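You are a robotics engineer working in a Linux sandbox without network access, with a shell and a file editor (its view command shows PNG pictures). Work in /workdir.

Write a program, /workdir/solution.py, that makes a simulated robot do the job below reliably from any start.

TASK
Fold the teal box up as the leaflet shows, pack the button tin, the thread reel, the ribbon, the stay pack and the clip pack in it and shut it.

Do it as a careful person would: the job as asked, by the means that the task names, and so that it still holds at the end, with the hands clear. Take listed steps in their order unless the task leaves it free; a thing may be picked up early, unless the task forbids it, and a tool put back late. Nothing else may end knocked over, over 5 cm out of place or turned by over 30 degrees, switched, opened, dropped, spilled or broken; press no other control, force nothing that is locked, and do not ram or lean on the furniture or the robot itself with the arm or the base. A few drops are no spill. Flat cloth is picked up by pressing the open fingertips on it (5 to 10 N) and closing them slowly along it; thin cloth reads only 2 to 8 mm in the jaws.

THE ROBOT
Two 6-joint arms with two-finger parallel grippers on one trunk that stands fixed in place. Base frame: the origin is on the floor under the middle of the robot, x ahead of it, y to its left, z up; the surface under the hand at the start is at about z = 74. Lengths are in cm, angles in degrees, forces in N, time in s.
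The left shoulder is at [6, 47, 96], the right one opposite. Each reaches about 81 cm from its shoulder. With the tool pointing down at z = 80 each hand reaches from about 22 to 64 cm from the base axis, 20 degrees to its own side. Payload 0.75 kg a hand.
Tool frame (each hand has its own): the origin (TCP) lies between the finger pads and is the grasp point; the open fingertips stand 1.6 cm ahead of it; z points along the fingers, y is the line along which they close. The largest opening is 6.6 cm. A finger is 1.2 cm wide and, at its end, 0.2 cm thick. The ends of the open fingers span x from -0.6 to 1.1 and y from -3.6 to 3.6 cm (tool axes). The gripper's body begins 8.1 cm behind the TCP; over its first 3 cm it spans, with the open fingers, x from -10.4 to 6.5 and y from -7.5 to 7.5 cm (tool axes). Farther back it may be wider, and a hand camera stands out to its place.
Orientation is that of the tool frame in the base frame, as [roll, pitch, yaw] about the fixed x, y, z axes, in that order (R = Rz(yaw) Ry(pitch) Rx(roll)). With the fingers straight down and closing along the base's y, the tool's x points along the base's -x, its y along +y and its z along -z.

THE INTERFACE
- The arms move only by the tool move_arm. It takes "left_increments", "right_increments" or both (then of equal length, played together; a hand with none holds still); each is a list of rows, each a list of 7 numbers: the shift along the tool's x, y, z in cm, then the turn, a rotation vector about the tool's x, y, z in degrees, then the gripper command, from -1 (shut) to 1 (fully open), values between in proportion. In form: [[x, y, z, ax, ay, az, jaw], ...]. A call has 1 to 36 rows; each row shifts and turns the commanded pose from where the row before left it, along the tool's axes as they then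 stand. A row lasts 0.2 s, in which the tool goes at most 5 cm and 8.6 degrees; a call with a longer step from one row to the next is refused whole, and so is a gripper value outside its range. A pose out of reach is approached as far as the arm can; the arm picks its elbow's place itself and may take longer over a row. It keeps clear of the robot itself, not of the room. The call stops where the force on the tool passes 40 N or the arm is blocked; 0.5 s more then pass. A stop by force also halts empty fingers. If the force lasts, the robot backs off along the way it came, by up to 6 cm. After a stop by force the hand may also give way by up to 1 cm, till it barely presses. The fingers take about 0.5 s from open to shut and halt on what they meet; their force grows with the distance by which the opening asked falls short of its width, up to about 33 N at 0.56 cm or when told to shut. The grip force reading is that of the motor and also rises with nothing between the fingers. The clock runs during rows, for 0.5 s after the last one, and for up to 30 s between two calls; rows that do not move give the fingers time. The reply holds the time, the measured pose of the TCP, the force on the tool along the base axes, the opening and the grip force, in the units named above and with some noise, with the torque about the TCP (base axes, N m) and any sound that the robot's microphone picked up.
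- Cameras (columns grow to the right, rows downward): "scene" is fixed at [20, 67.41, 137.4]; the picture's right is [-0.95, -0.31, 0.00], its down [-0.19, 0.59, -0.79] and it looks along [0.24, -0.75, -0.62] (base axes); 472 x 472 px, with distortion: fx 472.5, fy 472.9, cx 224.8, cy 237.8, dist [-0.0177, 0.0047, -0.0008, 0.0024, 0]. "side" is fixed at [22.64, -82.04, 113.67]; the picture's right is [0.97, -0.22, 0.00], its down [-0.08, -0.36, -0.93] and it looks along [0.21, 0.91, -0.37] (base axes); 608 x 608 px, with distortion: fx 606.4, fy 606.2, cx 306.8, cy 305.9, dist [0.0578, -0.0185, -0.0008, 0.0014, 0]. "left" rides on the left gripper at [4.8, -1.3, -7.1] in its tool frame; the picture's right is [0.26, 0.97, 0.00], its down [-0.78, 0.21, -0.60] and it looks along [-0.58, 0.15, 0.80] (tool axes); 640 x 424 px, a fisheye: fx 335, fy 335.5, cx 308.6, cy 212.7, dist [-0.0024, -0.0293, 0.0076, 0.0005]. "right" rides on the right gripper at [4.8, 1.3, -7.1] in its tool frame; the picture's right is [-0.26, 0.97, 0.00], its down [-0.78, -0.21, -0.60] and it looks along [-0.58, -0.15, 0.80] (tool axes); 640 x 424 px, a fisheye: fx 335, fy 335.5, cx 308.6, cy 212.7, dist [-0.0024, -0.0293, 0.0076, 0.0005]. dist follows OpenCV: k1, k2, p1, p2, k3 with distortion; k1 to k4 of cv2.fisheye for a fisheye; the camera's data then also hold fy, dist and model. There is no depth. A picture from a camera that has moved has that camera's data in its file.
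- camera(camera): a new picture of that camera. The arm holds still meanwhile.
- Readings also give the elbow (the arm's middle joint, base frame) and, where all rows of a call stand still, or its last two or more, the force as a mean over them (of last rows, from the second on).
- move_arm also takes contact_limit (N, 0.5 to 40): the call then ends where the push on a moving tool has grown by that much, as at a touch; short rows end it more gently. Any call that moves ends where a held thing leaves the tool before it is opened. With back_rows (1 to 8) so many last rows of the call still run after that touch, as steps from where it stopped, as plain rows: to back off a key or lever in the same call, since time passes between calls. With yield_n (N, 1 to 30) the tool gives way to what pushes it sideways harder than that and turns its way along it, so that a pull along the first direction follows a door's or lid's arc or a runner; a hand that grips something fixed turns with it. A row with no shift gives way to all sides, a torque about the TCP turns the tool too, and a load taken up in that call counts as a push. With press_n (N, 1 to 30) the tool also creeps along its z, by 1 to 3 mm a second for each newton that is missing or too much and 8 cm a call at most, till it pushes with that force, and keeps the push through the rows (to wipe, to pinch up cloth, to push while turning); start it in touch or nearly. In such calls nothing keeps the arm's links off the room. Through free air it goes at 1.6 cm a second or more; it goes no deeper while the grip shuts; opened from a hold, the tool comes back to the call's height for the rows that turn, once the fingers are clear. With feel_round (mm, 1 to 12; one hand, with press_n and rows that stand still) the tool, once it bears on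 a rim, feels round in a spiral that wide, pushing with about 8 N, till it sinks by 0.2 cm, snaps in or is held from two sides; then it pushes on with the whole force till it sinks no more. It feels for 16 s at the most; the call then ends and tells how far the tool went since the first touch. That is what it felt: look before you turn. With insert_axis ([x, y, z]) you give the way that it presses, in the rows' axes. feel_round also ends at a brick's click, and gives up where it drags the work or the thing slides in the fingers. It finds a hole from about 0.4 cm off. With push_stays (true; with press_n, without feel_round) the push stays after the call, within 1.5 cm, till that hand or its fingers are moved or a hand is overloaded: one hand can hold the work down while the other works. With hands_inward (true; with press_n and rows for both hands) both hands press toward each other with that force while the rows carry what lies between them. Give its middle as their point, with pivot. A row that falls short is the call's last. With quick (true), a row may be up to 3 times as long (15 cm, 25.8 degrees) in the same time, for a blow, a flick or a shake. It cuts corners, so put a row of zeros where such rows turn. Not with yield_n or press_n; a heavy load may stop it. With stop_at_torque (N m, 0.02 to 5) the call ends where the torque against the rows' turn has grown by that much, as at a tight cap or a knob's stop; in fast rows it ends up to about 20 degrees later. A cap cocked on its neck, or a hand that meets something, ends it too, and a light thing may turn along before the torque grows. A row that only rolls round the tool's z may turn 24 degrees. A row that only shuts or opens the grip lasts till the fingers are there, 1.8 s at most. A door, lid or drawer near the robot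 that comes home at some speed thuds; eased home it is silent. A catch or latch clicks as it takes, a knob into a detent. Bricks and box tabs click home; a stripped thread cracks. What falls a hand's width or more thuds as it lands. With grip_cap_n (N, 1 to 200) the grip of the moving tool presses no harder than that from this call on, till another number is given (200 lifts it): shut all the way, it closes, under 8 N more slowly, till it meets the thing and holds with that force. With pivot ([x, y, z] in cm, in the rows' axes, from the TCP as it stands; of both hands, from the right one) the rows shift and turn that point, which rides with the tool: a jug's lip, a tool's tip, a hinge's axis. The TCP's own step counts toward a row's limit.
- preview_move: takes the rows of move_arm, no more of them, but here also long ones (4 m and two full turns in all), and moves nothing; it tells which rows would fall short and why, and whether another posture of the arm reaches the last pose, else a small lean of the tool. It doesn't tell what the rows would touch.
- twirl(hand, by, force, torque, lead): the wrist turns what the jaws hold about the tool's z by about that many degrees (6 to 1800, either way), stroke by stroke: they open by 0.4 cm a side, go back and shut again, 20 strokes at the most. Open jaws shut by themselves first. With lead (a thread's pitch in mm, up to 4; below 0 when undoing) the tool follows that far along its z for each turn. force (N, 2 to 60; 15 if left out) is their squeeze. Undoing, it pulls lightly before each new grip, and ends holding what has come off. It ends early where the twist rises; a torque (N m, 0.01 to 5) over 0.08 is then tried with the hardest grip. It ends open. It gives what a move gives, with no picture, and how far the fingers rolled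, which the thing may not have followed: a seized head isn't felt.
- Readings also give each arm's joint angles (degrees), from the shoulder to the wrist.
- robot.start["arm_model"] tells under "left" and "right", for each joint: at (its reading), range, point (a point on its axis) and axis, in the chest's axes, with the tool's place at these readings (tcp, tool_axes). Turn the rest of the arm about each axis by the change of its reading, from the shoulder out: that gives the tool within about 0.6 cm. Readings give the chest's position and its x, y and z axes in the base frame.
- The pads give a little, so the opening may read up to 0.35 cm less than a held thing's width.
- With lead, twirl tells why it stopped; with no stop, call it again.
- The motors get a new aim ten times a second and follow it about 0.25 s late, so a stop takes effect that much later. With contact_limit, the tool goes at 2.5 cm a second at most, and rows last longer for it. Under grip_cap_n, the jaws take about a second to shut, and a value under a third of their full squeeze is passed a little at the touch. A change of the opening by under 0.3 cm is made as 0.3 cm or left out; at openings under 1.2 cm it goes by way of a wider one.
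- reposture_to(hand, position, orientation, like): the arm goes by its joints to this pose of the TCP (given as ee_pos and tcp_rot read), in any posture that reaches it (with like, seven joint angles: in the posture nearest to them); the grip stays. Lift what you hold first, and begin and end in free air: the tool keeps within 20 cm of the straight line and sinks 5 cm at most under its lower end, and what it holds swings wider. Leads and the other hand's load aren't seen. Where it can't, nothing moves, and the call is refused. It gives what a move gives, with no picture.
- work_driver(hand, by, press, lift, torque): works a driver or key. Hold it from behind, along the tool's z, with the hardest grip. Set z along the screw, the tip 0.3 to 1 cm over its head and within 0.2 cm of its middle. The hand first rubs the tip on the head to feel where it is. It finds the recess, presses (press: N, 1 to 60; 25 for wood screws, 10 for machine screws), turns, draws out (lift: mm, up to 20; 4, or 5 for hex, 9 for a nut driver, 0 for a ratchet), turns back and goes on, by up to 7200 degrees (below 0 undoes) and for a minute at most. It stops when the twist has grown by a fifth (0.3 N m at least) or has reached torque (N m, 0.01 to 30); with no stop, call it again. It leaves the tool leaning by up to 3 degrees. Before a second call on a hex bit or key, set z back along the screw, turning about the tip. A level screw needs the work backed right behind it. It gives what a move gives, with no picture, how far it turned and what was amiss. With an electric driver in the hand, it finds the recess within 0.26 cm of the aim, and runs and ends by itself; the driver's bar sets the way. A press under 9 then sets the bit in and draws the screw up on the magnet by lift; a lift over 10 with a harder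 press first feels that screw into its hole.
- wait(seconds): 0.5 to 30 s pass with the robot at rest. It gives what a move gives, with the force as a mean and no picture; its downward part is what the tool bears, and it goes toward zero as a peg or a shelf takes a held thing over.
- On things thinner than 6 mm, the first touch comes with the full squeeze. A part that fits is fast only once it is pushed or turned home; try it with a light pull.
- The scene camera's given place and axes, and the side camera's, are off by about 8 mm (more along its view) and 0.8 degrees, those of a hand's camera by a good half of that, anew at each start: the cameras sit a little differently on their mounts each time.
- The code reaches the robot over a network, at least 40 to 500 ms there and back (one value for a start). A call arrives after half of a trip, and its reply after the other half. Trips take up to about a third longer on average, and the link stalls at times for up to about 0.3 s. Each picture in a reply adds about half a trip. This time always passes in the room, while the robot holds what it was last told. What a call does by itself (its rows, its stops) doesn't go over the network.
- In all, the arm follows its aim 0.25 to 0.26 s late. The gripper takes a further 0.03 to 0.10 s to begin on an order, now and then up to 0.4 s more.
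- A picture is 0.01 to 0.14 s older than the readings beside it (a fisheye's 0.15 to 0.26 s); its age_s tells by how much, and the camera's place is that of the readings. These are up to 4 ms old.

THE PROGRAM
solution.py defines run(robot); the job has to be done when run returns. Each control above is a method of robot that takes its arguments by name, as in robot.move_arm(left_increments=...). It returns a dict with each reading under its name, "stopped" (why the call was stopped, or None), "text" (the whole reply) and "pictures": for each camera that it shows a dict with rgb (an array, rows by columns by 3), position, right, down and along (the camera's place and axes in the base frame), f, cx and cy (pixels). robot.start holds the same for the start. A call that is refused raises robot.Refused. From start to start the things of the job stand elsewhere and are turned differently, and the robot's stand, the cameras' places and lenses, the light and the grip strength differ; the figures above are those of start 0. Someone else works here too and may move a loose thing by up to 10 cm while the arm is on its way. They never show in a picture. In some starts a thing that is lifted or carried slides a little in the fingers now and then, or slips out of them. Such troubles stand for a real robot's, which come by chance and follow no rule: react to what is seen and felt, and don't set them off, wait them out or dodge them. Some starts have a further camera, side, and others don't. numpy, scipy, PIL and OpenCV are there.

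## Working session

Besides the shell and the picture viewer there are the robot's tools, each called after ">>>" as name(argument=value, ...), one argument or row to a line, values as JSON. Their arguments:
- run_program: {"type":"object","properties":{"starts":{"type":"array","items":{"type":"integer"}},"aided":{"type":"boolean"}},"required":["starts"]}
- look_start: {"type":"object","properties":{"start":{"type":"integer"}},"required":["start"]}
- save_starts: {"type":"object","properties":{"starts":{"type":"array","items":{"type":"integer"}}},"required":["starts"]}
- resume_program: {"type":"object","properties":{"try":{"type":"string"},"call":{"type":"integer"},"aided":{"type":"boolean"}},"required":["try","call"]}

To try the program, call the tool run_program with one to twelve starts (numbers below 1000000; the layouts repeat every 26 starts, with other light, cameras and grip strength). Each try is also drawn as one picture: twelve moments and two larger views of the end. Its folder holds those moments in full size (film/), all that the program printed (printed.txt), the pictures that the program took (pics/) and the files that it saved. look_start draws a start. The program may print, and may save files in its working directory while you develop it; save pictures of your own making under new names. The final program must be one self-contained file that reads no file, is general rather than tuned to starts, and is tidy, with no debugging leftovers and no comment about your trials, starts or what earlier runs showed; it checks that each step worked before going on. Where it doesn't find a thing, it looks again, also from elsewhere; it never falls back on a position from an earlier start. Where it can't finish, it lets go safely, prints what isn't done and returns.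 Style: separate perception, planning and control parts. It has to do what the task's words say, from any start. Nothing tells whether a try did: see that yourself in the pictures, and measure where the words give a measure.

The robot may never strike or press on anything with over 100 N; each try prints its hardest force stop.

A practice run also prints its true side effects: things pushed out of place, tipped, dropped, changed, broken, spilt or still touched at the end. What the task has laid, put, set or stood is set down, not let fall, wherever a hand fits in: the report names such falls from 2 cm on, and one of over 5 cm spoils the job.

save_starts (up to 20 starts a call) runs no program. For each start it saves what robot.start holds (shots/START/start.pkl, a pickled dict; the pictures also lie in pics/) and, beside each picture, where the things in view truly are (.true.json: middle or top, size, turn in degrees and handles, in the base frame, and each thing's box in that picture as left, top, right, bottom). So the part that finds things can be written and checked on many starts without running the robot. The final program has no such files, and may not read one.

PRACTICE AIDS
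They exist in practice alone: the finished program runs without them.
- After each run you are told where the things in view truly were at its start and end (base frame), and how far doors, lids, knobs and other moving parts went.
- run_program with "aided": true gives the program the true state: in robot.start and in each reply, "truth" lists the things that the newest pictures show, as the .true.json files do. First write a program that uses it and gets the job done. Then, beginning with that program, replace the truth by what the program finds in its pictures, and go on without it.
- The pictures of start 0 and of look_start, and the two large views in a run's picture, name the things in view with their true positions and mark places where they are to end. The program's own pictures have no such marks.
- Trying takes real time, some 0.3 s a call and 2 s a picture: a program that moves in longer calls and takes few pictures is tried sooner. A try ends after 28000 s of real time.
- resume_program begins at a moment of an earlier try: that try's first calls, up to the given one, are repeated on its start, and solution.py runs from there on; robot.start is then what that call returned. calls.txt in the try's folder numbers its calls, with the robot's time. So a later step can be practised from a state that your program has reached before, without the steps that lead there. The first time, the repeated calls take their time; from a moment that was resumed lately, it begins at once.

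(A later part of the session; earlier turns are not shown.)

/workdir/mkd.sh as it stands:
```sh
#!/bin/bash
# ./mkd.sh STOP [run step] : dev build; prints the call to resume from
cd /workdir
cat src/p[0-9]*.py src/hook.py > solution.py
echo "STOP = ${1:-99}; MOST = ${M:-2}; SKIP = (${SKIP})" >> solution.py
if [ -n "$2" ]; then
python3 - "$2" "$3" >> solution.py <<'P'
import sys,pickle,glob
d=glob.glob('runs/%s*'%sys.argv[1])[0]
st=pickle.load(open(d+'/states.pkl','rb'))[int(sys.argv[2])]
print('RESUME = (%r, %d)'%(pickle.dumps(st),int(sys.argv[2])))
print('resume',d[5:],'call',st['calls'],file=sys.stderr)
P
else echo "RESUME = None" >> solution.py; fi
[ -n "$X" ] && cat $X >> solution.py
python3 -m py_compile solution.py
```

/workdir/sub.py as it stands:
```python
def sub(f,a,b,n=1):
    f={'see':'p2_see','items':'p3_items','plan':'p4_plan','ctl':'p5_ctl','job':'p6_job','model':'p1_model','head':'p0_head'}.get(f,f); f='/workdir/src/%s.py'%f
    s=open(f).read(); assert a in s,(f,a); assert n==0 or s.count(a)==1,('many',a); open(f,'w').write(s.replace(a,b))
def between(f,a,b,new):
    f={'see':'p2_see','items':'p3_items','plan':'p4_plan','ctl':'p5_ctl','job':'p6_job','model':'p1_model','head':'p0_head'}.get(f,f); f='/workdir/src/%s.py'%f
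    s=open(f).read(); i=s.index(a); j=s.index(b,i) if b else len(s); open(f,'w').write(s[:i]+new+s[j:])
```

```bash
cd /workdir; cat src/p0_head.py src/p1_model.py src/p5_ctl.py
```

```text
"""Folds the teal box, packs the five trims into it and shuts it.

Parts: geometry, models of the arm and the box, perception, planning, control, and the job.
Lengths are in cm, angles in degrees and forces in N. The box frame has its origin under the
middle of the floor, y toward the lid and z up.
"""
import re
from typing import NamedTuple

import cv2
import numpy as np
from scipy.ndimage import map_coordinates, maximum_filter1d
from scipy.optimize import least_squares
from scipy.spatial.transform import Rotation


class Setback(Exception):
    """A step went wrong in a way that a new attempt may mend."""


class Unfinished(Exception):
    """A step could not be done."""


# ---------------------------------------------------------------- geometry

UP = np.array([0, 0, 1.0])


def unit(v):
    v = np.asarray(v, float)
    return v / (np.linalg.norm(v, axis=-1, keepdims=True) + 1e-12)


def dot(a, b):
    return (a * b).sum(-1)


def sin(a):
    return np.sin(np.radians(a))


def cos(a):
    return np.cos(np.radians(a))


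def bearing(v):
    return np.degrees(np.arctan2(v[1], v[0]))


def heading(a):
    return np.array([cos(a), sin(a)])


def rot(vector):
    return cv2.Rodrigues(np.radians(np.asarray(vector, float)))[0]


def rotvec(R):
    return Rotation.from_matrix(R).as_rotvec(degrees=True)


def pose(R=None, p=(0, 0, 0)):
    T = np.eye(4)
    if R is not None:
        T[:3, :3] = R
    T[:3, 3] = p
    return T


def planar(x, y, z, yaw):
    return pose(rot([0, 0, yaw]), (x, y, z))


def shifted(T, by):
    return pose(None, by) @ T


def raised(T, by):
    return shifted(T, by * UP)


def inv(T):
    return pose(T[:3, :3].T, -T[:3, :3].T @ T[:3, 3])


def apply(T, points):
    return np.asarray(points, float) @ T[:3, :3].T + T[:3, 3]


def about(point, vector):
    """A turn by the rotation vector about the point."""
    R = rot(vector)
    return pose(R, point - R @ point)


def through(keys, spacing):
    """Rows of numbers from the first key through the others, no farther apart than the spacing."""
    return [row for a, b in zip(keys, keys[1:])
            for row in np.linspace(a, b, int(np.max(np.abs(np.subtract(b, a)) / spacing) - 1e-3) + 2)[1:]]


def grid(*axes):
    return np.stack(np.meshgrid(*axes, indexing="ij"), -1).reshape(-1, len(axes))


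# ---------------------------------------------------------------- models

TABLE = 74.0
CARD = 0.15     # half of the card's thickness
OPEN = 6.6      # widest opening of the jaws
TIP = 1.6       # the fingertips' lead over the TCP
TIP_EDGE = (-0.13, 0.36, 0.85)      # along the tool's x: one corner of a fingertip, its middle, the other
HANDS = {"left": 1, "right": -1}
SIDES = {"left": -1, "right": 1}


class Kinematics:
    """The six-joint chain of one arm, with angles as the readings give them."""
    UPPER, FORE, HAND = 30.594, 30.0, 19.98
    LOW = np.array([-175, -104, 2, -171, -105, -171.0])
    HIGH = np.array([175, 70, 178, 171, 124, 171.0])
    TOOL = np.array([[0, 0, 1.0], [0, 1, 0], [-1, 0, 0]])

    def __init__(self, hand):
        self.sign = HANDS[hand]
        self.shoulder = np.array([6.0, 47.0 * self.sign, 96.0])

    def chain(self, q):
        """The tool's pose, the joints' axes and a point on each."""
        s = self.sign
        upper = rot([0, 0, -s * q[0]]) @ rot([0, q[1], 0])
        elbow = self.shoulder + upper @ [6.0, 0, 30.0]
        fore = upper @ rot([0, q[2] - 90, 0])
        wrist = elbow + fore[:, 0] * self.FORE
        hand = fore @ rot([-s * q[3], 0, 0]) @ rot([0, q[4], 0])
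        T = pose(hand @ rot([-s * q[5], 0, 0]) @ self.TOOL, wrist + hand[:, 0] * self.HAND)
        axes = np.array([[0, 0, -s], upper[:, 1], upper[:, 1], -s * fore[:, 0], hand[:, 1], -s * hand[:, 0]])
        return T, axes, np.array([self.shoulder, self.shoulder, elbow, wrist, wrist, wrist])

    def forward(self, q):
        return self.chain(q)[0]

    def span(self, T):
        """From the shoulder to the wrist."""
        return T[:3, 3] - T[:3, 2] * self.HAND - self.shoulder

    def inverse(self, T):
        """Joint angles with the elbow up and the wrist bent forward."""
        s, w = self.sign, self.span(T)
        d = np.linalg.norm(w)
        if d > self.UPPER + self.FORE - 0.05:
            raise Setback("a place is out of reach")
        rise = np.degrees(np.arcsin(w[2] / d))
        at_shoulder = np.degrees(np.arccos((self.UPPER ** 2 + d * d - self.FORE ** 2) / (2 * self.UPPER * d)))
        at_wrist = np.degrees(np.arccos((self.FORE ** 2 + d * d - self.UPPER ** 2) / (2 * self.FORE * d)))
        q1 = 78.69 - rise - at_shoulder
        q2 = 90 - q1 - rise + at_wrist
        fore = rot([0, 0, bearing(w)]) @ rot([0, q1 + q2 - 90, 0])
        e = Rotation.from_matrix(fore.T @ T[:3, :3] @ self.TOOL.T).as_euler("XYX", degrees=True)
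        return np.array([-s * bearing(w), q1, q2, -s * e[0], e[1], -s * e[2]])

    def ease(self, poses):
        """How far a run of poses stays from the joints' limits, a straight wrist and full stretch."""
        stretch = max(np.linalg.norm(self.span(T)) for T in poses)
        if stretch > 60:
            return -stretch
        q = np.array([self.inverse(T) for T in poses])
        if len(q) > 1 and np.abs(np.diff(q, axis=0)).max() > 150:
            return -50.0
        return min((q - self.LOW).min(), (self.HIGH - q).min(), 2 * (q[:, 4].min() - 14), 5 * (60 - stretch))


def blank_panels():
    """Each panel of the flat blank: its parent, a point on its crease, the way outward, its outline."""
    def whole(half):
        return half + [(-x, y) for x, y in reversed(half)]

    inner = [(3.3, -17.05), (3.9, -17.36), (6.8, -17.36), (7.4, -17.05), (9.11, -17.05), (9.38, -12.83)]
    panels = {
        "floor": (None, (0, 0), (0, 0), whole([(9.65, -7.66), (9.65, 7.66)])),
        "front wall": ("floor", (0, -7.66), (0, -1), whole([(9.85, -12.17), (9.85, -7.66)])),
        "wall top": ("front wall", (0, -12.17), (0, -1), whole([(9.6, -12.83), (9.6, -12.17)])),
        "inner wall": ("wall top", (0, -12.83), (0, -1), whole(inner)),
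        "back wall": ("floor", (0, 7.66), (0, 1), whole([(9.65, 7.66), (9.65, 12.15)])),
        "lid": ("back wall", (0, 12.15), (0, 1), whole([(9.2, 12.15), (9.2, 26.5)])),
        "flap": ("lid", (0, 26.5), (0, 1), whole([(8.65, 26.5), (7.5, 29.97)]))}
    for side, k in SIDES.items():
        def mirrored(outline):
            return [(k * x, y) for x, y in outline][::k]

        panels[side + " side"] = ("floor", (9.65 * k, 0), (k, 0), mirrored(
            [(9.65, -7.32), (14.16, -7.32), (14.16, 7.32), (9.65, 7.32)]))
        panels[side + " front ear"] = (side + " side", (12 * k, -7.32), (0, -1), mirrored(
            [(10, -13.05), (13, -13.05), (13.97, -11.05), (13.97, -7.32), (10, -7.32)]))
        panels[side + " back ear"] = (side + " side", (12 * k, 7.32), (0, 1), mirrored(
            [(10, 7.32), (13.96, 7.32), (13.96, 10.45), (12.96, 12.45), (10, 12.45)]))
        panels[side + " wing"] = ("lid", (9.2 * k, 20), (k, 0), mirrored(
            [(9.2, 12.9), (9.8, 12.95), (10.7, 13.42), (11.75, 14.67), (12.85, 16.7), (12.85, 24.23), (9.2, 25.63)]))
    return panels


PANELS = blank_panels()
NAMES = list(PANELS)
SLOTS = [[(x, -7.12), (x, -6.68), (x + 3.5, -6.68), (x + 3.5, -7.12)] for x in (-7.1, 3.6)]


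def carried(name):
    """The panel and all that hang on it."""
    return [name] + [n for child in NAMES if PANELS[child][0] == name for n in carried(child)]


def crease_of(name):
    """A point on the panel's crease and the axis about which it folds, in the flat blank."""
    _, point, out, _ = PANELS[name]
    return np.array([*point, CARD]), np.array([out[1], -out[0], 0.0])


class Box:
    """The box's place and the angle of each crease."""

    def __init__(self, T, angles=None):
        self.T = T.copy()
        self.angles = dict(angles or dict.fromkeys(NAMES[1:], 0.0))

    def frames(self):
        """For each panel, the map from the flat blank to the base frame."""
        frames = {"floor": self.T}
        for name in NAMES[1:]:
            point, axis = crease_of(name)
            frames[name] = frames[PANELS[name][0]] @ about(point, axis * self.angles[name])
        return np.array(list(frames.values()))

    def holds(self, points):
        return (np.abs(apply(inv(self.T), points)) < (8.9, 6.6, 4.2)).all()

    def is_shut(self):
        return self.angles["back wall"] > 80 and self.angles["back wall"] + self.angles["lid"] > 174

    def brim(self):
        """Points round the top of the walls."""
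        corners = [(9.65 * x, 7.3 * y, 4.8) for x, y in ((1, 1), (-1, 1), (-1, -1), (1, -1), (1, 1))]
        return apply(self.T, through(corners, 0.8))


class Trim(NamedTuple):
    """A thing to pack; the jaws close across its width."""
    length: float
    width: float
    height: float
    round: bool
    tint: tuple     # ranges of its top's brightness, redness and yellowness, as logarithms against the table's
    slot: tuple     # its place in the box, and the hand's azimuth there

    def rim(self):
        """Points round the top, and the way outward at each."""
        if self.round:
            out = heading(np.arange(0, 360, 15)).T
            points = out * self.width / 2
        else:
            out = np.repeat([(1.0, 0), (0, 1), (-1, 0), (0, -1)], 6, axis=0)
            along = out[:, ::-1] * np.tile(np.linspace(-0.75, 0.75, 6), 4)[:, None]
            points = (out + along) * [self.length / 2, self.width / 2]
        return np.c_[points, np.full(24, self.height)], np.c_[out, np.zeros(24)]


WHITE = ((0.2, 2), (-0.15, 0.15), (-0.2, 0.22))
TRIMS = {"button tin": Trim(4.3, 4.3, 2.2, True, ((-0.6, 2), *WHITE[1:]), (-3.6, 3.5, 75)),
         "thread reel": Trim(3.05, 3.05, 3, True, WHITE, (4.8, -1.9, 90)),
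         "ribbon": Trim(4.03, 4.03, 1.8, True, ((-1, 0.2), (0.5, 2), (-0.3, 0.35)), (3.4, 3.5, 70)),
         "stay pack": Trim(5.5, 2.8, 2, False, ((-0.3, 0.8), (0, 0.35), (0.72, 3)), (0, -1.9, 90)),
         "clip pack": Trim(5, 3.4, 2.2, False, WHITE, (-4.9, -1.9, 90))}


# ---------------------------------------------------------------- control

class Arm:
    """One arm, moved in terms of true tool poses; its commands lead the soft joints by what they lag."""
    STIFFNESS = np.array([43, 265, 227, 40, 70, 30.0])      # N m per radian
    WEIGHT = np.array([1, 8.8, 4.4, 0.8, 0.8, 1])           # N m at full stretch
    # For each joint: a constant lag, sag under weight, friction, and friction that grows with load.
    LAG = np.array([[0, 0, 0.1, 0], [-0.2, 1.35, 0.12, 0.7], [0, 0.42, 0.2, 0.2],
                    [0, 0, 0.15, 0.2], [0, 0.2, 0.22, 0.1], [0, 0, 0.22, 0]])
    SPREAD = np.array([[0.08, 0, 0.06, 0], [0.25, 0.25, 0.15, 0.2], [0.2, 0.2, 0.12, 0.12],
                       [0.1, 0.2, 0.1, 0.1], [0.1, 0.15, 0.1, 0.1], [0.1, 0, 0.1, 0]])

    def __init__(self, rig, hand):
        self.rig, self.hand, self.kin = rig, hand, Kinematics(hand)
        self.offsets = np.zeros(6)      # true joint angles less their readings
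        self.mount = None               # the camera's pose in the tool frame
        self.lag, self.doubt = self.LAG.copy(), np.array([np.diag(s ** 2) for s in self.SPREAD])
        self.load = None                # the grasp by which a trim was picked up
        self.rebase()

    def rebase(self):
        """Take the present pose as the commanded one."""
        self.load = self.load if self.load and self.grips(self.load.trim) else None
        self.command, self.goal, self.opening = self.read_pose(), self.joints(), self.width() * (not self.load)
        self.lead, self.bias, self.last, self.unsure = np.zeros(6), np.zeros(6), Step(self.aim()), True

    def reading(self, key):
        return self.rig.reply[f"{self.hand}_{key}"]

    def width(self):
        return self.reading("width")

    def grips(self, trim):
        return abs(self.width() - trim.width) < 0.55

    def read_pose(self):
        return pose(Rotation.from_euler("xyz", self.reading("tcp_rot"), degrees=True).as_matrix(),
                    self.reading("ee_pos"))

    def joints(self):
        """The true joint angles; the finer reading of the tool's pose makes up for their rounding."""
        q, read = np.delete(self.reading("joint angles"), 2), self.read_pose()
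        T, axes, points = self.kin.chain(q)
        J = np.c_[np.radians(np.cross(axes, T[:3, 3] - points)) / 0.02, axes / 0.05].T
        miss = np.r_[(read[:3, 3] - T[:3, 3]) / 0.02, rotvec(read[:3, :3] @ T[:3, :3].T) / 0.05]
        return q + np.linalg.solve(J.T @ J + np.eye(6) / 0.04 ** 2, J.T @ miss) + self.offsets

    def pose(self):
        return self.kin.forward(self.joints())

    def aim(self):
        return self.kin.forward(self.goal)

    def causes(self, q, torque=0):
        """The size of each cause of lag, for each joint."""
        T, axes, points = self.kin.chain(q)
        middles = np.array([(points[1] + points[2]) / 2, (points[2] + points[3]) / 2, points[3] + 8 * T[:3, 2]])
        masses = np.array([[0, 0, 0], [0.8, 0.9, 1], [0, 0.9, 1], [0, 0, 1], [0, 0, 1], [0, 0, 0]])
        weight = dot(dot(np.cross(middles - points[:, None], -UP), axes[:, None]), masses) / [1, 90, 45, 6, 6, 1]
        return np.c_[np.ones(6), weight, -self.lead, -self.lead * np.abs(weight - torque / self.WEIGHT)]

    def rows(self, steps):
        rows = []
        for step, q in [(step, self.kin.inverse(step.T)) for step in steps]:
            self.lead, self.goal, self.last = np.clip(self.lead + (q - self.goal) / 0.15, -1, 1), q, step
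            T, axes, points = self.kin.chain(q)
            torque = np.cross(axes, apply(T, step.contact) - points) @ step.force / 100
            causes = self.causes(q, torque) * np.repeat([1, 0.6 if torque.any() else 1], 2)
            lag = dot(self.lag, causes) + self.bias - np.degrees(torque / self.STIFFNESS)
            change = inv(self.command) @ self.kin.forward(q - self.offsets - lag)
            row = np.r_[change[:3, 3], rotvec(change[:3, :3])]
            row /= max(1, np.linalg.norm(row[:3]) / 4.9, np.linalg.norm(row[3:]) / 8.5)
            self.command = self.command @ pose(rot(row[3:]), row[:3])
            self.opening = self.opening if step.opening is None else step.opening
            rows.append([*row.tolist(), float(min(2 * self.opening / OPEN - 1, 1)) if self.opening > 1.2 else -1.0])
        return rows

    def learn(self):
        """At rest in free air, correct the lag model by what is missing to the goal."""
        causes, miss = self.causes(self.goal), np.clip(self.joints() - self.goal, -1, 1)
        for j in np.flatnonzero(np.abs(self.lead) > 0.99):
            spread = self.doubt[j] @ causes[j]
            gain = spread / (causes[j] @ spread + 0.12 ** 2)
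            self.lag[j] += gain * miss[j]
            self.doubt[j] += 0.03 * np.diag(self.SPREAD[j] ** 2) - np.outer(gain, spread)

    def play(self, steps, **options):
        self.rig.play({self: steps}, **options)

    def move(self, *poses, step=1.5, turn=6.0, **fields):
        self.play(line([self.aim(), *poses], step, turn, **fields))

    def come(self, *poses, step=1.2, opening=None):
        """A straight move that ends in free air."""
        self.move(*poses, step=step, opening=opening)
        self.learn()

    def fly(self, T, opening=None):
        self.rig.fly({self: T}, opening)

    def press(self, T, force):
        """Set the shut fingertips down at the pose and bear on it."""
        self.come(raised(T, 0.7), opening=0)
        self.play(line([self.aim(), T], 0.4) + [Step(T, force=-k * force * UP) for k in (0.5, 1)])

    def lifting(self, by):
        """Steps that take off the force and raise the hand from where it is."""
        T = self.pose()
        return [Step(T), Step(raised(T, 0.5))] + line([raised(T, 0.5), raised(T, by)])

    def push_to(self, T):
        """Reach a pose against a load, adding what the joints fall short."""
        self.move(T, step=0.3, turn=3)
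        self.bias += 0.8 * np.clip(self.joints() - self.goal, -2, 2)
        self.play([Step(T)] * 2)

    def sync(self):
        """After a stop, make the commanded pose known again."""
        self.command, self.lead, self.unsure = self.read_pose(), np.zeros(6), False
        self.rig.call("reposture_to", hand=self.hand, position=list(self.reading("ee_pos")),
                      orientation=list(self.reading("tcp_rot")), like=list(self.reading("joint angles")))

    def view(self):
        view = View(self.rig.call("camera", camera=self.hand)["pictures"][self.hand])
        if self.mount is None:
            mount, share = fit_mount(view, inv(self.read_pose()) @ view.T, self.width())
            if share < 0.5:
                raise Setback("the fingers don't show clearly in their camera")
            self.mount = mount
        view.T = self.pose() @ self.mount
        view.mask_fingers(self.pose(), self.width())
        return view


class Rig:
    """Both arms and the cameras."""

    def __init__(self, robot):
        self.robot, self.reply, self.clicks = robot, dict(robot.start), 0
        self.arms = [Arm(self, hand) for hand in HANDS]
        self.fixed = [name for name in robot.start["pictures"] if name not in HANDS]

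    def call(self, control, **arguments):
        try:
            reply = getattr(self.robot, control)(**arguments)
        except self.robot.Refused as why:
            raise Setback(f"a move was refused ({why})")
        self.reply.update(reply)
        self.clicks += sum(row.count("click") for row in reply["text"].splitlines() if row.startswith("heard"))
        return reply

    def play(self, steps, **options):
        """Run the steps of one or both arms; the shorter list waits at its end."""
        count, done = max(map(len, steps.values())), 0
        steps = {arm: own + own[-1:] * (count - len(own)) for arm, own in steps.items()}
        while done < count:
            rows = {arm.hand + "_increments": arm.rows(own[done:done + 36]) for arm, own in steps.items()}
            reply = self.call("move_arm", **rows, **options)
            let_slip = re.search(r"row (\d+).*left the tool", reply["stopped"] or "")
            if let_slip and not any(arm.load for arm in steps):
                # A panel sliding off the fingers is no mishap: go on from the measured poses.
                for arm in self.arms:
                    arm.sync()
                    steps.setdefault(arm, [arm.last] * count)
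                done += max(int(let_slip[1]) - 1, 1)
            elif reply["stopped"] or "out of reach" in reply["text"]:
                raise Setback(reply["stopped"] or "an arm fell short of its aim")
            else:
                done += 36

    def fly(self, targets, opening=None):
        for arm in targets:
            if arm.unsure:
                arm.sync()
        paths = {arm: swing(arm.kin, arm.aim(), T, opening) for arm, T in targets.items()}
        self.play({arm: steps + steps[-1:] for arm, steps in paths.items()})
        for arm in targets:
            arm.learn()

    def back_off(self):
        """Let go of the box and bring both hands up into free air, trusting no earlier command."""
        for arm in self.arms[::-1]:
            T = arm.pose()
            rise = TABLE + (7.5 if arm.load else 13) - T[2, 3]
            if rise > 0:
                shifts = [(0, 0, -0.7 * (not arm.load))] * 4 + [1.5 * T[2, :3]] * int(rise / 1.5)
                jaws = np.interp(range(len(shifts)), (-1, 3), (min(2 * arm.width() / OPEN - 1, 1), 1))
                rows = [[*map(float, s), 0, 0, 0, -1.0 if arm.load else float(jaw)] for s, jaw in zip(shifts, jaws)]
                self.call("move_arm", **{arm.hand + "_increments": rows})
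        for arm in self.arms:
            arm.rebase()

    def fixed_views(self):
        return [View(self.call("camera", camera=name)["pictures"][name]) for name in self.fixed]
```

```bash
cd /workdir; cat src/p2_see.py src/p3_items.py; ls runs | tail -15
```

```text
# ---------------------------------------------------------------- perception: pictures

class View:
    """One picture with its camera's model; T is the camera's pose."""

    def __init__(self, picture):
        self.rgb = np.asarray(picture["rgb"]).astype(np.float32)
        axes = np.array([picture["right"], picture["down"], picture["along"]], float).T
        self.T = pose(Rotation.from_matrix(axes).as_matrix(), picture["position"])
        self.focal = np.array([picture["f"], picture.get("fy", picture["f"])], float)
        self.centre = np.array([picture["cx"], picture["cy"]], float)
        self.dist = np.array(picture.get("dist", np.zeros(5)), float)
        self.fisheye = picture.get("model") == "fisheye"
        red, green, _ = cv2.split(cv2.GaussianBlur(self.rgb, (0, 0), 0.7))
        self.excess = green - red
        self.teal = self.excess / (green + red + 12)
        self.light = (green + red) / 2
        self.clear = np.ones(red.shape, np.float32)

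    def project(self, points, T=None):
        x, y, z = np.moveaxis(apply(inv(self.T if T is None else T), points), -1, 0)
        k = self.dist
        if self.fisheye:
            r = np.hypot(x, y) + 1e-9
            t = np.minimum(np.arctan2(r, z), 1.5)
            s = t * np.polyval([*k[3::-1], 1], t * t) / r
            u, v = x * s, y * s
        else:
            z = np.maximum(z, 1e-3)
            x, y = np.clip(x / z, -1.5, 1.5), np.clip(y / z, -1.5, 1.5)
            r2 = x * x + y * y
            s = 1 + r2 * (k[0] + r2 * (k[1] + r2 * k[4]))
            u = x * s + 2 * k[2] * x * y + k[3] * (r2 + 2 * x * x)
            v = y * s + k[2] * (r2 + 2 * y * y) + 2 * k[3] * x * y
        return np.stack([u, v], -1) * self.focal + self.centre

    def mask_fingers(self, tool, width):
        """Leave out what the camera's own fingers and the lens's rim hide."""
        for sign in (1, -1):
            hull = [(x, sign * (width / 2 + y), TIP - d) for d in np.linspace(0, 7.5, 16)
                    for x in (TIP_EDGE[0] - 0.345 * d, TIP_EDGE[2] + 0.207 * d) for y in (0.092 * d, 0.21 + 0.47 * d)]
            px = self.project(apply(tool, hull))
            cv2.fillConvexPoly(self.clear, cv2.convexHull(px.round().astype(np.int32)), 0)
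        rows, columns = np.indices(self.clear.shape)
        self.clear[np.hypot(columns - self.centre[0], rows - self.centre[1]) > 0.97 * self.focal[0]] = 0
        self.clear = cv2.erode(self.clear, np.ones((7, 7), np.uint8))


def sample(image, px):
    return map_coordinates(image, [px[..., 1], px[..., 0]], order=1, cval=0.0)


def peak(values, steps, index):
    """For each row, the middle of the crest about the given index."""
    near = np.clip(index[:, None] + np.arange(-3, 4), 0, len(steps) - 1)
    crest = np.take_along_axis(values, near, 1)
    crest = np.maximum(crest - 0.6 * crest.max(1, keepdims=True), 0) + 1e-6
    return dot(crest, steps[near]) / crest.sum(1)


def fit_mount(view, nominal, width):
    """The hand camera's pose in the tool frame, from the outline of the fingers in its picture."""
    lines = []
    for sign in (1, -1):
        low, high = (np.array([x, sign * width / 2, TIP]) for x in TIP_EDGE[::2])
        for start, along, spots, out in (
                (high + [0, sign * 0.21, 0], [0.207, sign * 0.415, -1], np.arange(0.3, 3.0, 0.15), [1, sign, 0.5]),
                (low, high - low, np.arange(0.15, 0.86, 0.07), [0, -sign, 1]),
                (low, [-0.345, sign * 0.092, -1], np.arange(0.3, 4.0, 0.2), [-1, -sign, 0])):
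            lines += [(start + np.multiply(along, t), along, out) for t in spots]
    points, along, out = np.array(lines, float).transpose(1, 0, 2)

    def mount(x):
        return nominal @ pose(rot(x[3:]), x[:3])

    x = np.zeros(6)
    for reach in (40, 25, 12, 6, 3):
        px = view.project(points, mount(x))
        normal = unit(view.project(points + 0.01 * along, mount(x)) - px)[:, ::-1] * [-1, 1]
        normal *= np.sign(dot(normal, view.project(points + 0.01 * out, mount(x)) - px))[:, None]
        steps = np.arange(-reach - 3, reach + 3.01, 0.5)
        green = sample(view.rgb[..., 1], px[:, None] + steps[:, None] * normal[:, None])
        dark = (green[:, :-12] < 0.7 * green[:, 12:]) & (green[:, :-12] < 85) & (green[:, :-12] > 0)
        rise = (green[:, 8:-4] + green[:, 7:-5] - green[:, 5:-7] - green[:, 4:-8]) * dark
        found = rise.max(1) > 25
        target = px + peak(rise, steps[6:-6], rise.argmax(1))[:, None] * normal
        fit = least_squares(lambda x: np.r_[dot(view.project(points, mount(x)) - target, normal)[found],
                                            x / [0.4, 0.4, 0.6, 0.3, 0.3, 0.3]],
                            x, loss="soft_l1", f_scale=reach / 5)
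        x = fit.x
    return mount(x), np.sum(np.abs(fit.fun[:-6]) < 1) / len(points)


# ---------------------------------------------------------------- perception: the box

class Blank:
    """The flat blank as a raster of panel numbers, points along its edges and points on its faces."""
    CELL, ORIGIN = 0.05, np.array([-16.0, -19.0])

    def __init__(self):
        self.raster = np.full((1010, 640), -1, np.int16)
        outlines = [(i, np.array(PANELS[n][3], float)) for i, n in enumerate(NAMES)]
        for i, outline in outlines:
            cv2.fillPoly(self.raster, [((outline - self.ORIGIN) / self.CELL).round().astype(np.int32)], i)
        edges = []
        for i, outline in outlines + [(0, np.array(slot)) for slot in SLOTS]:
            for a, b in zip(outline, np.roll(outline, -1, 0)):
                along, length = unit(b - a), np.linalg.norm(b - a)
                edges += [(i, *(a + along * t), CARD, along[1], -along[0], 0)
                          for t in np.arange(0.3, length - 0.2, 0.35)]
        edges = np.array(edges)
        self.owner, self.points, self.normals = edges[:, 0].astype(int), edges[:, 1:4], edges[:, 4:]
        beyond = self.panel_at(self.points + 0.09 * self.normals)
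        self.creased = (beyond >= 0) & (beyond != self.owner)
        spots = grid(np.arange(-13.5, 14, 1.8), np.arange(-16.2, 30, 1.8), [CARD])
        self.spots = spots[self.panel_at(spots) >= 0]
        self.spot_owner = self.panel_at(self.spots)

    def panel_at(self, points):
        cells = np.clip((points[..., :2] - self.ORIGIN) / self.CELL + 0.5, 0, [639, 1009]).astype(int)
        return self.raster[cells[..., 1], cells[..., 0]]

    def cover(self, frames, eye, points, owner=-1):
        """Where each sight line first meets a panel other than its owner, as a share of the way to its point."""
        start, rays = (eye - frames[:, None, :3, 3]) @ frames[:, :3, :3], (points - eye) @ frames[:, :3, :3]
        share = (CARD - start[..., 2]) / (rays[..., 2] + 1e-9)
        panel = np.arange(len(frames))[:, None]
        hit = (share > 0) & (owner != panel) & (self.panel_at(start + share[..., None] * rays) == panel)
        return np.where(hit, share, np.inf).min(0)


BLANK = Blank()


def placed(frames, owner, points, shift=1):
    return np.einsum("nij,nj->ni", frames[owner, :3, :3], points) + shift * frames[owner, :3, 3]


class Outline:
    """The points of the box's edges at which a view should show a step from teal to something else."""

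    def __init__(self, view, box, names=NAMES):
        frames, eye = box.frames(), view.T[:3, 3]
        edge = placed(frames, BLANK.owner, BLANK.points)
        pick = np.isin(BLANK.owner, [NAMES.index(n) for n in names]) & (sample(view.clear, view.project(edge)) > 0.9)
        owner, creased, edge = BLANK.owner[pick], BLANK.creased[pick], edge[pick]
        out, sight, face = placed(frames, owner, BLANK.normals[pick], 0), unit(eye - edge), frames[owner, :3, 2]
        face *= np.sign(dot(face, sight))[:, None]
        along = np.cross(face, out)
        across = unit(np.cross(along, sight))
        across *= np.sign(dot(across, out))[:, None]
        near = edge + CARD * np.where(creased[:, None], across, face)
        far = edge - CARD * face
        behind = BLANK.cover(frames, eye, near + 0.2 * across, owner)
        against_room = np.isinf(behind) & np.isinf(BLANK.cover(frames, eye, edge + 0.08 * across, owner))
        cut_shows = ~creased & (dot(out, sight) > 0.4) & (behind > 1)
        face_shows = (dot(face, sight) > 0.15) & (BLANK.cover(frames, eye, edge + CARD * face - 0.25 * out, owner) > 1)
        at_near = face_shows & (against_room | cut_shows)
        at_far = cut_shows & (dot(out, sight) > 0.7) & np.isfinite(BLANK.cover(frames, eye, far + 0.2 * across, owner))
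        self.view, self.owner = view, np.r_[owner[at_near], owner[at_far]]
        self.points, along = np.r_[near[at_near], far[at_far]], np.r_[along[at_near], along[at_far]]
        across = np.r_[across[at_near], -across[at_far]]
        self.px = view.project(self.points)
        normal = unit(view.project(self.points + 0.01 * along) - self.px)[:, ::-1] * [-1, 1]
        gain = dot(view.project(self.points + 0.01 * across) - self.px, normal) / 0.01
        self.normal = normal * np.sign(gain)[:, None]
        self.pull = across * np.abs(gain)[:, None]     # pixels outward for a shift of the point

    def profile(self, image, steps):
        return sample(image, self.px[:, None] + steps[:, None] * self.normal[:, None])

    def evidence(self, reach):
        """From 0 to 1, how clearly teal ends at each whole pixel within reach across the edge."""
        steps = np.arange(-reach - 2, reach + 3)
        teal, clear = self.profile(self.view.teal, steps), self.profile(self.view.clear, steps)
        inside, outside = teal[:, :-4], np.minimum(teal[:, 4:], teal[:, 3:-1])
        return np.clip((inside - outside - 0.08) / 0.12, 0, 1) * (inside > 0.18) * clear[:, :-4] * clear[:, 4:]

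    def unhidden(self):
        """Points that no dark thing, such as an arm, stands in front of."""
        inside = self.px - 3 * self.normal
        return (sample(self.view.teal, inside) > 0.15) | (sample(self.view.light, inside) > 85)

    def offsets(self, reach):
        """How far outward the nearest such step lies in the picture; NaN where there is none."""
        steps = np.arange(-reach, reach + 0.1, 0.5)
        fall = self.profile(self.view.excess, steps - 0.75) - self.profile(self.view.excess, steps + 0.75)
        valid = maximum_filter1d(self.evidence(reach), 3, axis=1)[:, np.arange(len(steps)) // 2]
        crests = (fall >= maximum_filter1d(fall, 9, axis=1)) & (valid > 0.5) & (fall > 3)
        crests[:, [0, -1]] = False
        nearest = np.where(crests, np.abs(steps), np.inf).argmin(1)
        return np.where(crests.any(1), peak(fall, steps, nearest), np.nan)


def search_widely(views, box, reach, turn):
    """Move the box to where it covers most teal and least of anything else."""
    spots = placed(box.frames(), BLANK.spot_owner, BLANK.spots)
    maps = [v.clear * np.where(v.teal > 0.2, 1.0, -1.0 * (v.light > 85)) for v in views]
    for step, reach, turn in ((1.5, reach, turn), (0.4, 1.6, 5)):
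        shifts = grid(*[np.arange(-reach, reach + 0.01, step)] * 2, [0])
        turns = [about(box.T[:3, 3], [0, 0, a]) for a in np.arange(-turn, turn + 0.01, 3.2 * step)]
        scores = np.array([sum(sample(m, v.project(apply(T, spots) + shifts[:, None])).sum(1)
                               for v, m in zip(views, maps)) for T in turns])
        best_turn, best_shift = np.unravel_index((scores - 0.1 * np.linalg.norm(shifts, axis=1)).argmax(), scores.shape)
        move = shifted(turns[best_turn], shifts[best_shift])
        box.T, spots = move @ box.T, apply(move, spots)


def likely_places(view, box, names, reach):
    """Poses near the box's at which many edges of the named panels meet edges in the picture."""
    outline = Outline(view, box, names)
    if len(outline.points) < 10:
        return [box.T]
    middle = outline.points.mean(0)
    span = np.linspace(-reach, reach, 21)
    moves = grid(span, span, 2.5 * span)
    gains = np.c_[outline.pull[:, :2], np.radians(np.cross(outline.points - middle, outline.pull)[:, 2])]
    votes = maximum_filter1d(outline.evidence(80), 7, axis=1)
    cells = np.clip(moves @ gains.T + 80.5, 0, 160).astype(int)
    scores = votes[np.arange(len(votes)), cells].sum(1) - 1.5 * np.linalg.norm(moves / [1, 1, 2.5], axis=1)
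    places, best = [], scores.max()
    while len(places) < 5 and scores.max() >= 0.7 * best - 3:
        x, y, yaw = move = moves[scores.argmax()]
        places.append(shifted(about(middle, [0, 0, yaw]), (x, y, 0)) @ box.T)
        scores[np.linalg.norm((moves - move) / [1, 1, 2.5], axis=1) < 0.7] = -np.inf
    return places


def likeliest_fold(view, box, choices):
    """Of several sets of angles, the one at which the edges that they move fit the picture best."""
    names = {n for name in choices[0] for n in carried(name)}
    closeness = 1 - 0.06 * np.abs(np.arange(-5, 6))

    def score(choice):
        outline = Outline(view, Box(box.T, {**box.angles, **choice}), names)
        return (((outline.evidence(5) * closeness).max(1) - 0.35 * outline.unhidden()).sum()
                - 0.02 * sum(abs(angle - box.angles[name]) for name, angle in choice.items()))

    return max(choices, key=score)


def refine(view, box, place_doubt, angle_doubt, reaches=(10, 7, 5, 3, 3)):
    """Fit the box's pose and the doubted angles to the edges; gives the outline and its offsets."""
    names = list(angle_doubt)
    doubt = np.r_[place_doubt, list(angle_doubt.values())] + 1e-6
    total = np.zeros(len(doubt))
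    for reach in reaches:
        outline = Outline(view, box)
        offsets = outline.offsets(reach)
        offsets, points, pull, owner = (a[np.isfinite(offsets)]
                                        for a in (offsets, outline.points, outline.pull, outline.owner))
        columns, frames = [pull, np.radians(np.cross(points - box.T[:3, 3], pull))], box.frames()
        for name in names:
            T, (point, axis) = frames[NAMES.index(name)], crease_of(name)
            moved = np.isin(owner, [NAMES.index(n) for n in carried(name)])
            columns.append(np.radians(np.cross(points - apply(T, point), pull) @ (T[:3, :3] @ axis)) * moved)
        J, step = np.column_stack(columns), np.zeros(len(doubt))
        for _ in range(6):
            weighted = J.T / (1 + ((offsets - J @ step) / (0.3 * reach)) ** 2) / 6
            step = np.linalg.solve(weighted @ J + np.diag(doubt ** -2), weighted @ offsets - total / doubt ** 2)
        total += step
        box.T = shifted(about(box.T[:3, 3], step[3:6]), step[:3]) @ box.T
        for name, change in zip(names, step[6:]):
            box.angles[name] += change
    outline = Outline(view, box)
    return outline, outline.offsets(3)


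def track(view, box, doubts, reach):
    """A new estimate of the box, with the edge points found and missed; each doubt lists sets of angles."""
    unsure = {name for choices in doubts for name in choices[0]}
    moving = {n for name in unsure for n in carried(name)}
    start, estimates = Box(raised(box.T, TABLE - box.T[2, 3]), box.angles), []
    for T in likely_places(view, start, [n for n in NAMES if n not in moving], reach):
        seen = Box(T, box.angles)
        for choices in doubts:
            seen.angles.update(likeliest_fold(view, seen, choices))
        slack = {name: 5.0 if name in unsure else 1.5 * (abs(angle) > 1) for name, angle in seen.angles.items()}
        outline, offsets = refine(view, seen, (0.6, 0.6, 0.2, 0.35, 0.35, 1.5), slack)
        found = np.abs(offsets) < 2
        middle = outline.points[found].mean(0) if found.any() else T[:3, 3]
        level = planar(0, 0, 0, bearing(seen.T[:2, 0]))
        seen.T = shifted(level, middle - apply(level @ inv(seen.T), middle))
        estimates.append((seen, found.sum(), np.sum(outline.unhidden() & ~found)))
    return max(estimates, key=lambda e: e[1] - 0.5 * e[2] - 3 * np.linalg.norm(e[0].T - box.T))


def calibrate(sightings, box):
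    """The joints' offsets of each arm and the blank's pose, from hand pictures of the flat blank."""
    matches = []
    for arm, q, view in sightings:
        seen = Box(box.T)
        search_widely([view], seen, 4.5, 9.6)
        outline, offset = refine(view, seen, (2, 2, 1, 3, 3, 4), {}, (30, 20, 12, 8, 5, 3, 3))
        good = np.abs(offset) < 1.5
        matches.append((arm, q, view, apply(inv(seen.T), outline.points[good]),
                        (outline.px + offset[:, None] * outline.normal)[good], outline.normal[good]))
    start = np.r_[box.T[:2, 3], TABLE, bearing(box.T[:2, 0]), np.zeros(12)]
    doubt = np.r_[5, 5, 0.15, 10, [0.9, 0.5, 0.5, 2.5, 0.6, 1.8] * 2]
    part = {"left": slice(4, 10), "right": slice(10, 16)}

    def misses(x):
        return [dot(view.project(apply(planar(*x[:4]), points), arm.kin.forward(q + x[part[arm.hand]]) @ arm.mount)
                    - target, normal) for arm, q, view, points, target, normal in matches]

    x = least_squares(lambda x: np.r_[np.concatenate(misses(x)) / 8, (x - start) / doubt], start, loss="soft_l1").x
    return Box(planar(*x[:4])), {hand: x[part[hand]] for hand in HANDS}, [np.sum(np.abs(m) < 2.5) for m in misses(x)]


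# ---------------------------------------------------------------- perception: the trims

class TrimSearch:
    """Finds a trim in a view by the colour of its top and the steps in colour along its rims."""

    def __init__(self, view, trim):
        self.view, self.trim = view, trim
        red, green, blue = cv2.split(np.log(cv2.GaussianBlur(view.rgb, (0, 0), 1) + 4))
        tint = np.array([(red + green + blue) / 3, red - green, green - blue])
        plain = (view.clear > 0) & (np.abs(tint[1:]).max(0) < 0.2) & (view.light > 50)
        self.tint = tint - np.median(tint[:, plain], axis=1)[:, None, None]
        self.likeness = np.prod([np.clip(np.minimum(layer - low, high - layer) / 0.1 + 0.5, 0, 1)
                                 for layer, (low, high) in zip(self.tint, trim.tint)], axis=0)

    def pixels(self, places, points):
        """Where points of the trim show, for each of its places (x, y, z, yaw)."""
        c, s = cos(places[:, 3:]), sin(places[:, 3:])
        x, y, z = points.T
        return self.view.project(np.stack([c * x - s * y, s * x + c * y, z + 0 * c], -1) + places[:, None, :3])

    def steps(self, places, points, out, margin):
        """From 0 to 1, how much the colour changes across each point of a rim, and whether it shows."""
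        inside, outside = (self.pixels(places, points + k * margin * out) for k in (-1, 1))
        change = np.linalg.norm([sample(layer, inside) - sample(layer, outside) for layer in self.tint], axis=0)
        return change / (change + 0.15), sample(self.view.clear, outside) * sample(self.view.clear, inside)

    def scores(self, places, margin):
        points, out = self.trim.rim()
        top, shows = self.steps(places, points, out, margin)
        foot, foot_shows = self.steps(places, points * [1, 1, 0], out, margin)
        eye = self.view.T[:2, 3] - places[:, :2]
        facing = cos(bearing(eye.T)[:, None] - places[:, 3:] - bearing(out.T))
        foot_shows *= (facing - 0.2) * np.hypot(*eye.T)[:, None] > self.trim.length / 2
        colour = sample(self.likeness, self.pixels(places, points - 0.4 * out))
        count = np.maximum(shows.sum(1), 18)
        return (dot(top, shows) + dot(foot, foot_shows)) / (count + foot_shows.sum(1)) * dot(colour, shows) / count

    def find(self, middle, reach):
        """The trim's pose within reach of a point on what it stands on, and from 0 to 1 how well it fits."""
        places = grid(*[np.arange(-reach, reach, 0.4)] * 2, [0], [0]) + [*middle, 0]
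        inner = self.trim.rim()[0][::4] * [0.5, 0.5, 1]
        places = places[sample(self.likeness * self.view.clear, self.pixels(places, inner)).mean(1) > 0.4]
        if not len(places):
            return None, 0
        turns = np.array([0] if self.trim.round else [-2, -1, 0, 1, 2])
        places = np.concatenate([places + [0, 0, 0, yaw] for yaw in range(0, 1 if self.trim.round else 180, 15)])
        best = places[self.scores(places, 0.35).argmax()]
        for step, margin in ((0.16, 0.2), (0.08, 0.1), (0.04, 0.07)):
            sight = best[:3] + self.trim.height * UP - self.view.T[:3, 3]
            moves = step * grid(*[np.arange(-2, 3)] * 2, 2.5 * np.arange(-2, 3), 25 * turns)
            places = best + moves + np.outer(moves[:, 2], [*sight[:2] / sight[2], 0, 0])
            best = places[(self.scores(places, margin) - 0.015 * (places[:, 2] - middle[2]) ** 2).argmax()]
        return planar(*best), self.scores(best[None], 0.2)[0]


def find_trims(view, middle, reach):
    """The poses of the trims that a view shows; of two in one place, the better fit counts."""
    fits = {name: TrimSearch(view, trim).find(middle, reach) for name, trim in TRIMS.items()}
    found = {}
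    for name, (T, score) in sorted(fits.items(), key=lambda fit: -fit[1][1]):
        if (score > 0.54 and abs(T[2, 3] - middle[2]) < 1.05
                and all(np.linalg.norm((T - other)[:2, 3]) > 2.3 for other in found.values())):
            found[name] = T
    return found
066_start18
066_start19
066_start48
067_start101
067_start102
067_start103
067_start105
067_start106
067_start108
068_start110
068_start111
068_start112
068_start113
068_start115
068_start130
```

```bash
cd /workdir; cat src/hook.py; cat seq.py | head -40
```

```text
# ======== dev hook
import pickle, time, traceback
np.set_printoptions(precision=2, suppress=True, linewidth=200)
TN = {'left wing': 'left lid wing', 'right wing': 'right lid wing', 'flap': 'lid flap'}
AB = {n: (''.join(w[0] for w in n.split()).upper() if n != 'flap' else 'FL') for n in NAMES}
LOG, STATES, DEV = [], {}, {'calls': 0, 't0': time.time()}
_print, DEVF = print, open('dev.txt', 'w')
def dprint(*a):
    _print(*a, file=DEVF, flush=True)
def print(*a):
    dprint(*a); _print('c%d s%s' % (DEV['calls'], DEV.get('step')), *[str(x)[:150] for x in a])
    if str(a[0]).startswith('Setback'):
        DEV['setbacks'] = DEV.get('setbacks', 0) + 1
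        if DEV['setbacks'] > MOST:
            raise RuntimeError('too many setbacks')


def _truth(rig):
    t = rig.reply.get('truth') or []
    return {x['name']: x for x in (t['things'] if isinstance(t, dict) else t)}


def _tstate(rig, only=None):
    d = _truth(rig)
    b = d.get('teal box')
    s = '%s %s %s ' % (*b['centre'][:2], b['yaw']) if b else '- '
    return s + ' '.join('%s%.0f' % (AB[n], d['teal box ' + TN.get(n, n)]['now']) for n in NAMES[1:]
                        if 'teal box ' + TN.get(n, n) in d and (only is None or n in only))


_call = Rig.call
def call(self, control, **kw):
    r = _call(self, control, **kw)
    DEV['calls'] += 1
    LOG.append(('call', DEV['calls'], control, {k: v for k, v in r.items() if k not in ('pictures', 'truth', 'text')}, _tstate(self),
                {a.hand: (a.goal.copy(), a.joints()) for a in getattr(self, 'arms', [])}))
    for l in r['text'].split('\n'):
        if l.startswith('heard'):
            dprint('   ', DEV['calls'], l)
    return r
Rig.call = call

_view = Arm.view
def view(self):
    v = _view(self)
    p = self.rig.reply['pictures'][self.hand]
    v.id = len(LOG)
    LOG.append(('view', self.hand, {**p, 'rgb': cv2.imencode('.png', p['rgb'])[1]}, v.T, self.pose(), self.width(), self.rig.reply.get('truth'), self.joints() - self.offsets))
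    return v
Arm.view = view

_track = track
def track(view, box, doubts, reach):
    out = _track(view, box, doubts, reach)
    views = [view]
    b, found, missed = out
    LOG.append(('track', [v.id for v in views], box.T.copy(), dict(box.angles), doubts, reach, b.T.copy(), dict(b.angles)))
    rig = DEV['job'].rig
    only = [n for c in doubts for n in c[0]]
    d = _truth(rig).get('teal box')
    err = '' if d is None else ' err %.2f %.2f %.2f %.1f' % (*(b.T[:2, 3] - d['centre'][:2]), b.T[2, 3] - 74, bearing(b.T[:2, 0]) - d['yaw'])
    dprint('  c%d t%.0f #%d %d/%d @%.1f %.1f %.0f' % (DEV['calls'], rig.reply['t'], len(LOG) - 1, found, missed, *b.T[:2, 3], bearing(b.T[:2, 0])) + err,
          ' '.join('%s%.0f' % (AB[n], b.angles[n]) for n in only), '|' if only else '', ' '.join(_tstate(rig, only).split()[3:]) if d else '')
    return out

_calibrate = calibrate
def calibrate(sightings, box):
    out = _calibrate(sightings, box)
    dprint('  cal', out[0].T[:2, 3], '%.1f' % bearing(out[0].T[:2, 0]), out[1]['left'], out[1]['right'], [int(c) for c in out[2]])
    return out


_find = TrimSearch.find
def find(self, middle, reach):
    T, score = _find(self, middle, reach)
    name = [n for n in TRIMS if TRIMS[n] is self.trim][0]
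    d = _truth(DEV['job'].rig).get(name)
    if score > 0.5:
        dprint('     #%d %s %.2f @%.1f %.1f %.1f' % (self.view.id, name[:6], score, *T[:3, 3]), '' if d is None else 'err %.2f %.2f %.2f tilt %s' % (*(T[:3, 3] + UP * self.trim.height / 2 - d['centre']), d.get('tilt')))
    return T, score
TrimSearch.find = find

def _state(job):
    return {'box': (job.box.T, job.box.angles) if job.box else None, 'doubts': job.doubts, 'holder': job.holder and job.holder.hand, 'calls': DEV['calls'], 'clicks': job.rig.clicks,
            'job': {k: v for k, v in vars(job).items() if k in ('packed', 'trims', 'board')},
            'arms': [{k: v for k, v in vars(a).items() if k not in ('rig', 'kin', 'last', 'load')} | {'last': tuple(a.last)} for a in job.rig.arms]}


def run(robot):
    job = DEV['job'] = Job(robot)
    steps = job.steps()
    first = 0
    if RESUME:
        first = RESUME[1]
        st = pickle.load(open('/workdir/runs/%s/states.pkl' % RESUME[0], 'rb'))[first] if not isinstance(RESUME[0], bytes) else pickle.loads(RESUME[0])
        job.box, job.doubts, job.rig.clicks, DEV['calls'] = Box(*st['box']), st['doubts'], st['clicks'], st['calls']
        vars(job).update(st['job'])
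        job.holder = {'left': job.left, 'right': job.right}.get(st['holder'])
        for a, d in zip(job.rig.arms, st['arms']):
            vars(a).update({'unsure': False, **d, 'load': None}); a.last = Step(*d['last']) if 'last' in d else Step(a.aim())
    try:
        for i in range(first, min(len(steps), STOP)):
            if i in SKIP:
                continue
            STATES[i] = pickle.loads(pickle.dumps(_state(job)))
            DEV['step'] = i
            dprint('== %d %s c%d t%.0f' % (i, steps[i][0], DEV['calls'], job.rig.reply['t']))
            job.attempt(*steps[i][1:])
        STATES[i + 1] = pickle.loads(pickle.dumps(_state(job)))
        print('== end t%.0f' % job.rig.reply['t'], _tstate(job.rig))
        EXTRA(job)
        if STOP >= len(steps):
            job.withdraw()
    except Exception:
        dprint(traceback.format_exc()); print(traceback.format_exc()[-100:], _tstate(job.rig))
        try:
            job.rig.back_off(); EXTRA(job)
        except Exception:
            pass
    finally:
        print('real %.0f s' % (time.time() - DEV['t0']))
        pickle.dump(LOG, open('log.pkl', 'wb'))
        pickle.dump(STATES, open('states.pkl', 'wb'))


SKIP = ()
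def EXTRA(job):
    pass
#!/usr/bin/env python3
import sys,re,glob
for f in sorted(glob.glob('runs/%s*/dev.txt'%sys.argv[1])):
    out=f.split('/')[1][4:]
    for l in open(f):
        if l.startswith('== '): out+='\n  '*(l.split()[1] in ('7','9','13'))+' ['+l.split()[1]+']'
        elif l.startswith('Setback'): out+=' !'+l[9:38].strip()+'!'
        elif '|' in l:
            a,b=l.split('|'); est=re.findall(r'\b([A-Z]+)(-?\d+)',a); tr=dict(re.findall(r'\b([A-Z]+)(-?\d+)',b))
            k=est[:3] if est[0][0]=='FW' else est[:2] if est[0][0]=='BW' else est[:1]
            out+=' '+','.join('%s/%s'%(v,tr.get(n,'?')) for n,v in k)
        elif l.startswith('  c') and 'cal' not in l: out+=' b'
    print(out)
```

```bash
cd /workdir; python3 - <<'P'
from sub import sub
sub('plan', "(83.5, 3.5, 0.9, 0, 4), (87, 3.5, 0.9, 0, 4), (90.5, 3.5, 0.9, 0, 1)]", "(83.5, 3.5, 0.9, 0, 4), (87, 3.5, 0.9, 0, 1), (89.5, 3.5, 0.9, 0, 0)]")
P
grep -n "89.5, 3.5" src/p4_plan.py; M=8 ./mkd.sh 99; awk 'length>120{print FILENAME": "FNR": "length}' src/p[0-9]*.py
```

```text
335:                (83.5, 3.5, 0.9, 0, 4), (87, 3.5, 0.9, 0, 1), (89.5, 3.5, 0.9, 0, 0)]
src/p4_plan.py: 33: 122
src/p4_plan.py: 264: 121
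src/p6_job.py: 150: 124
```

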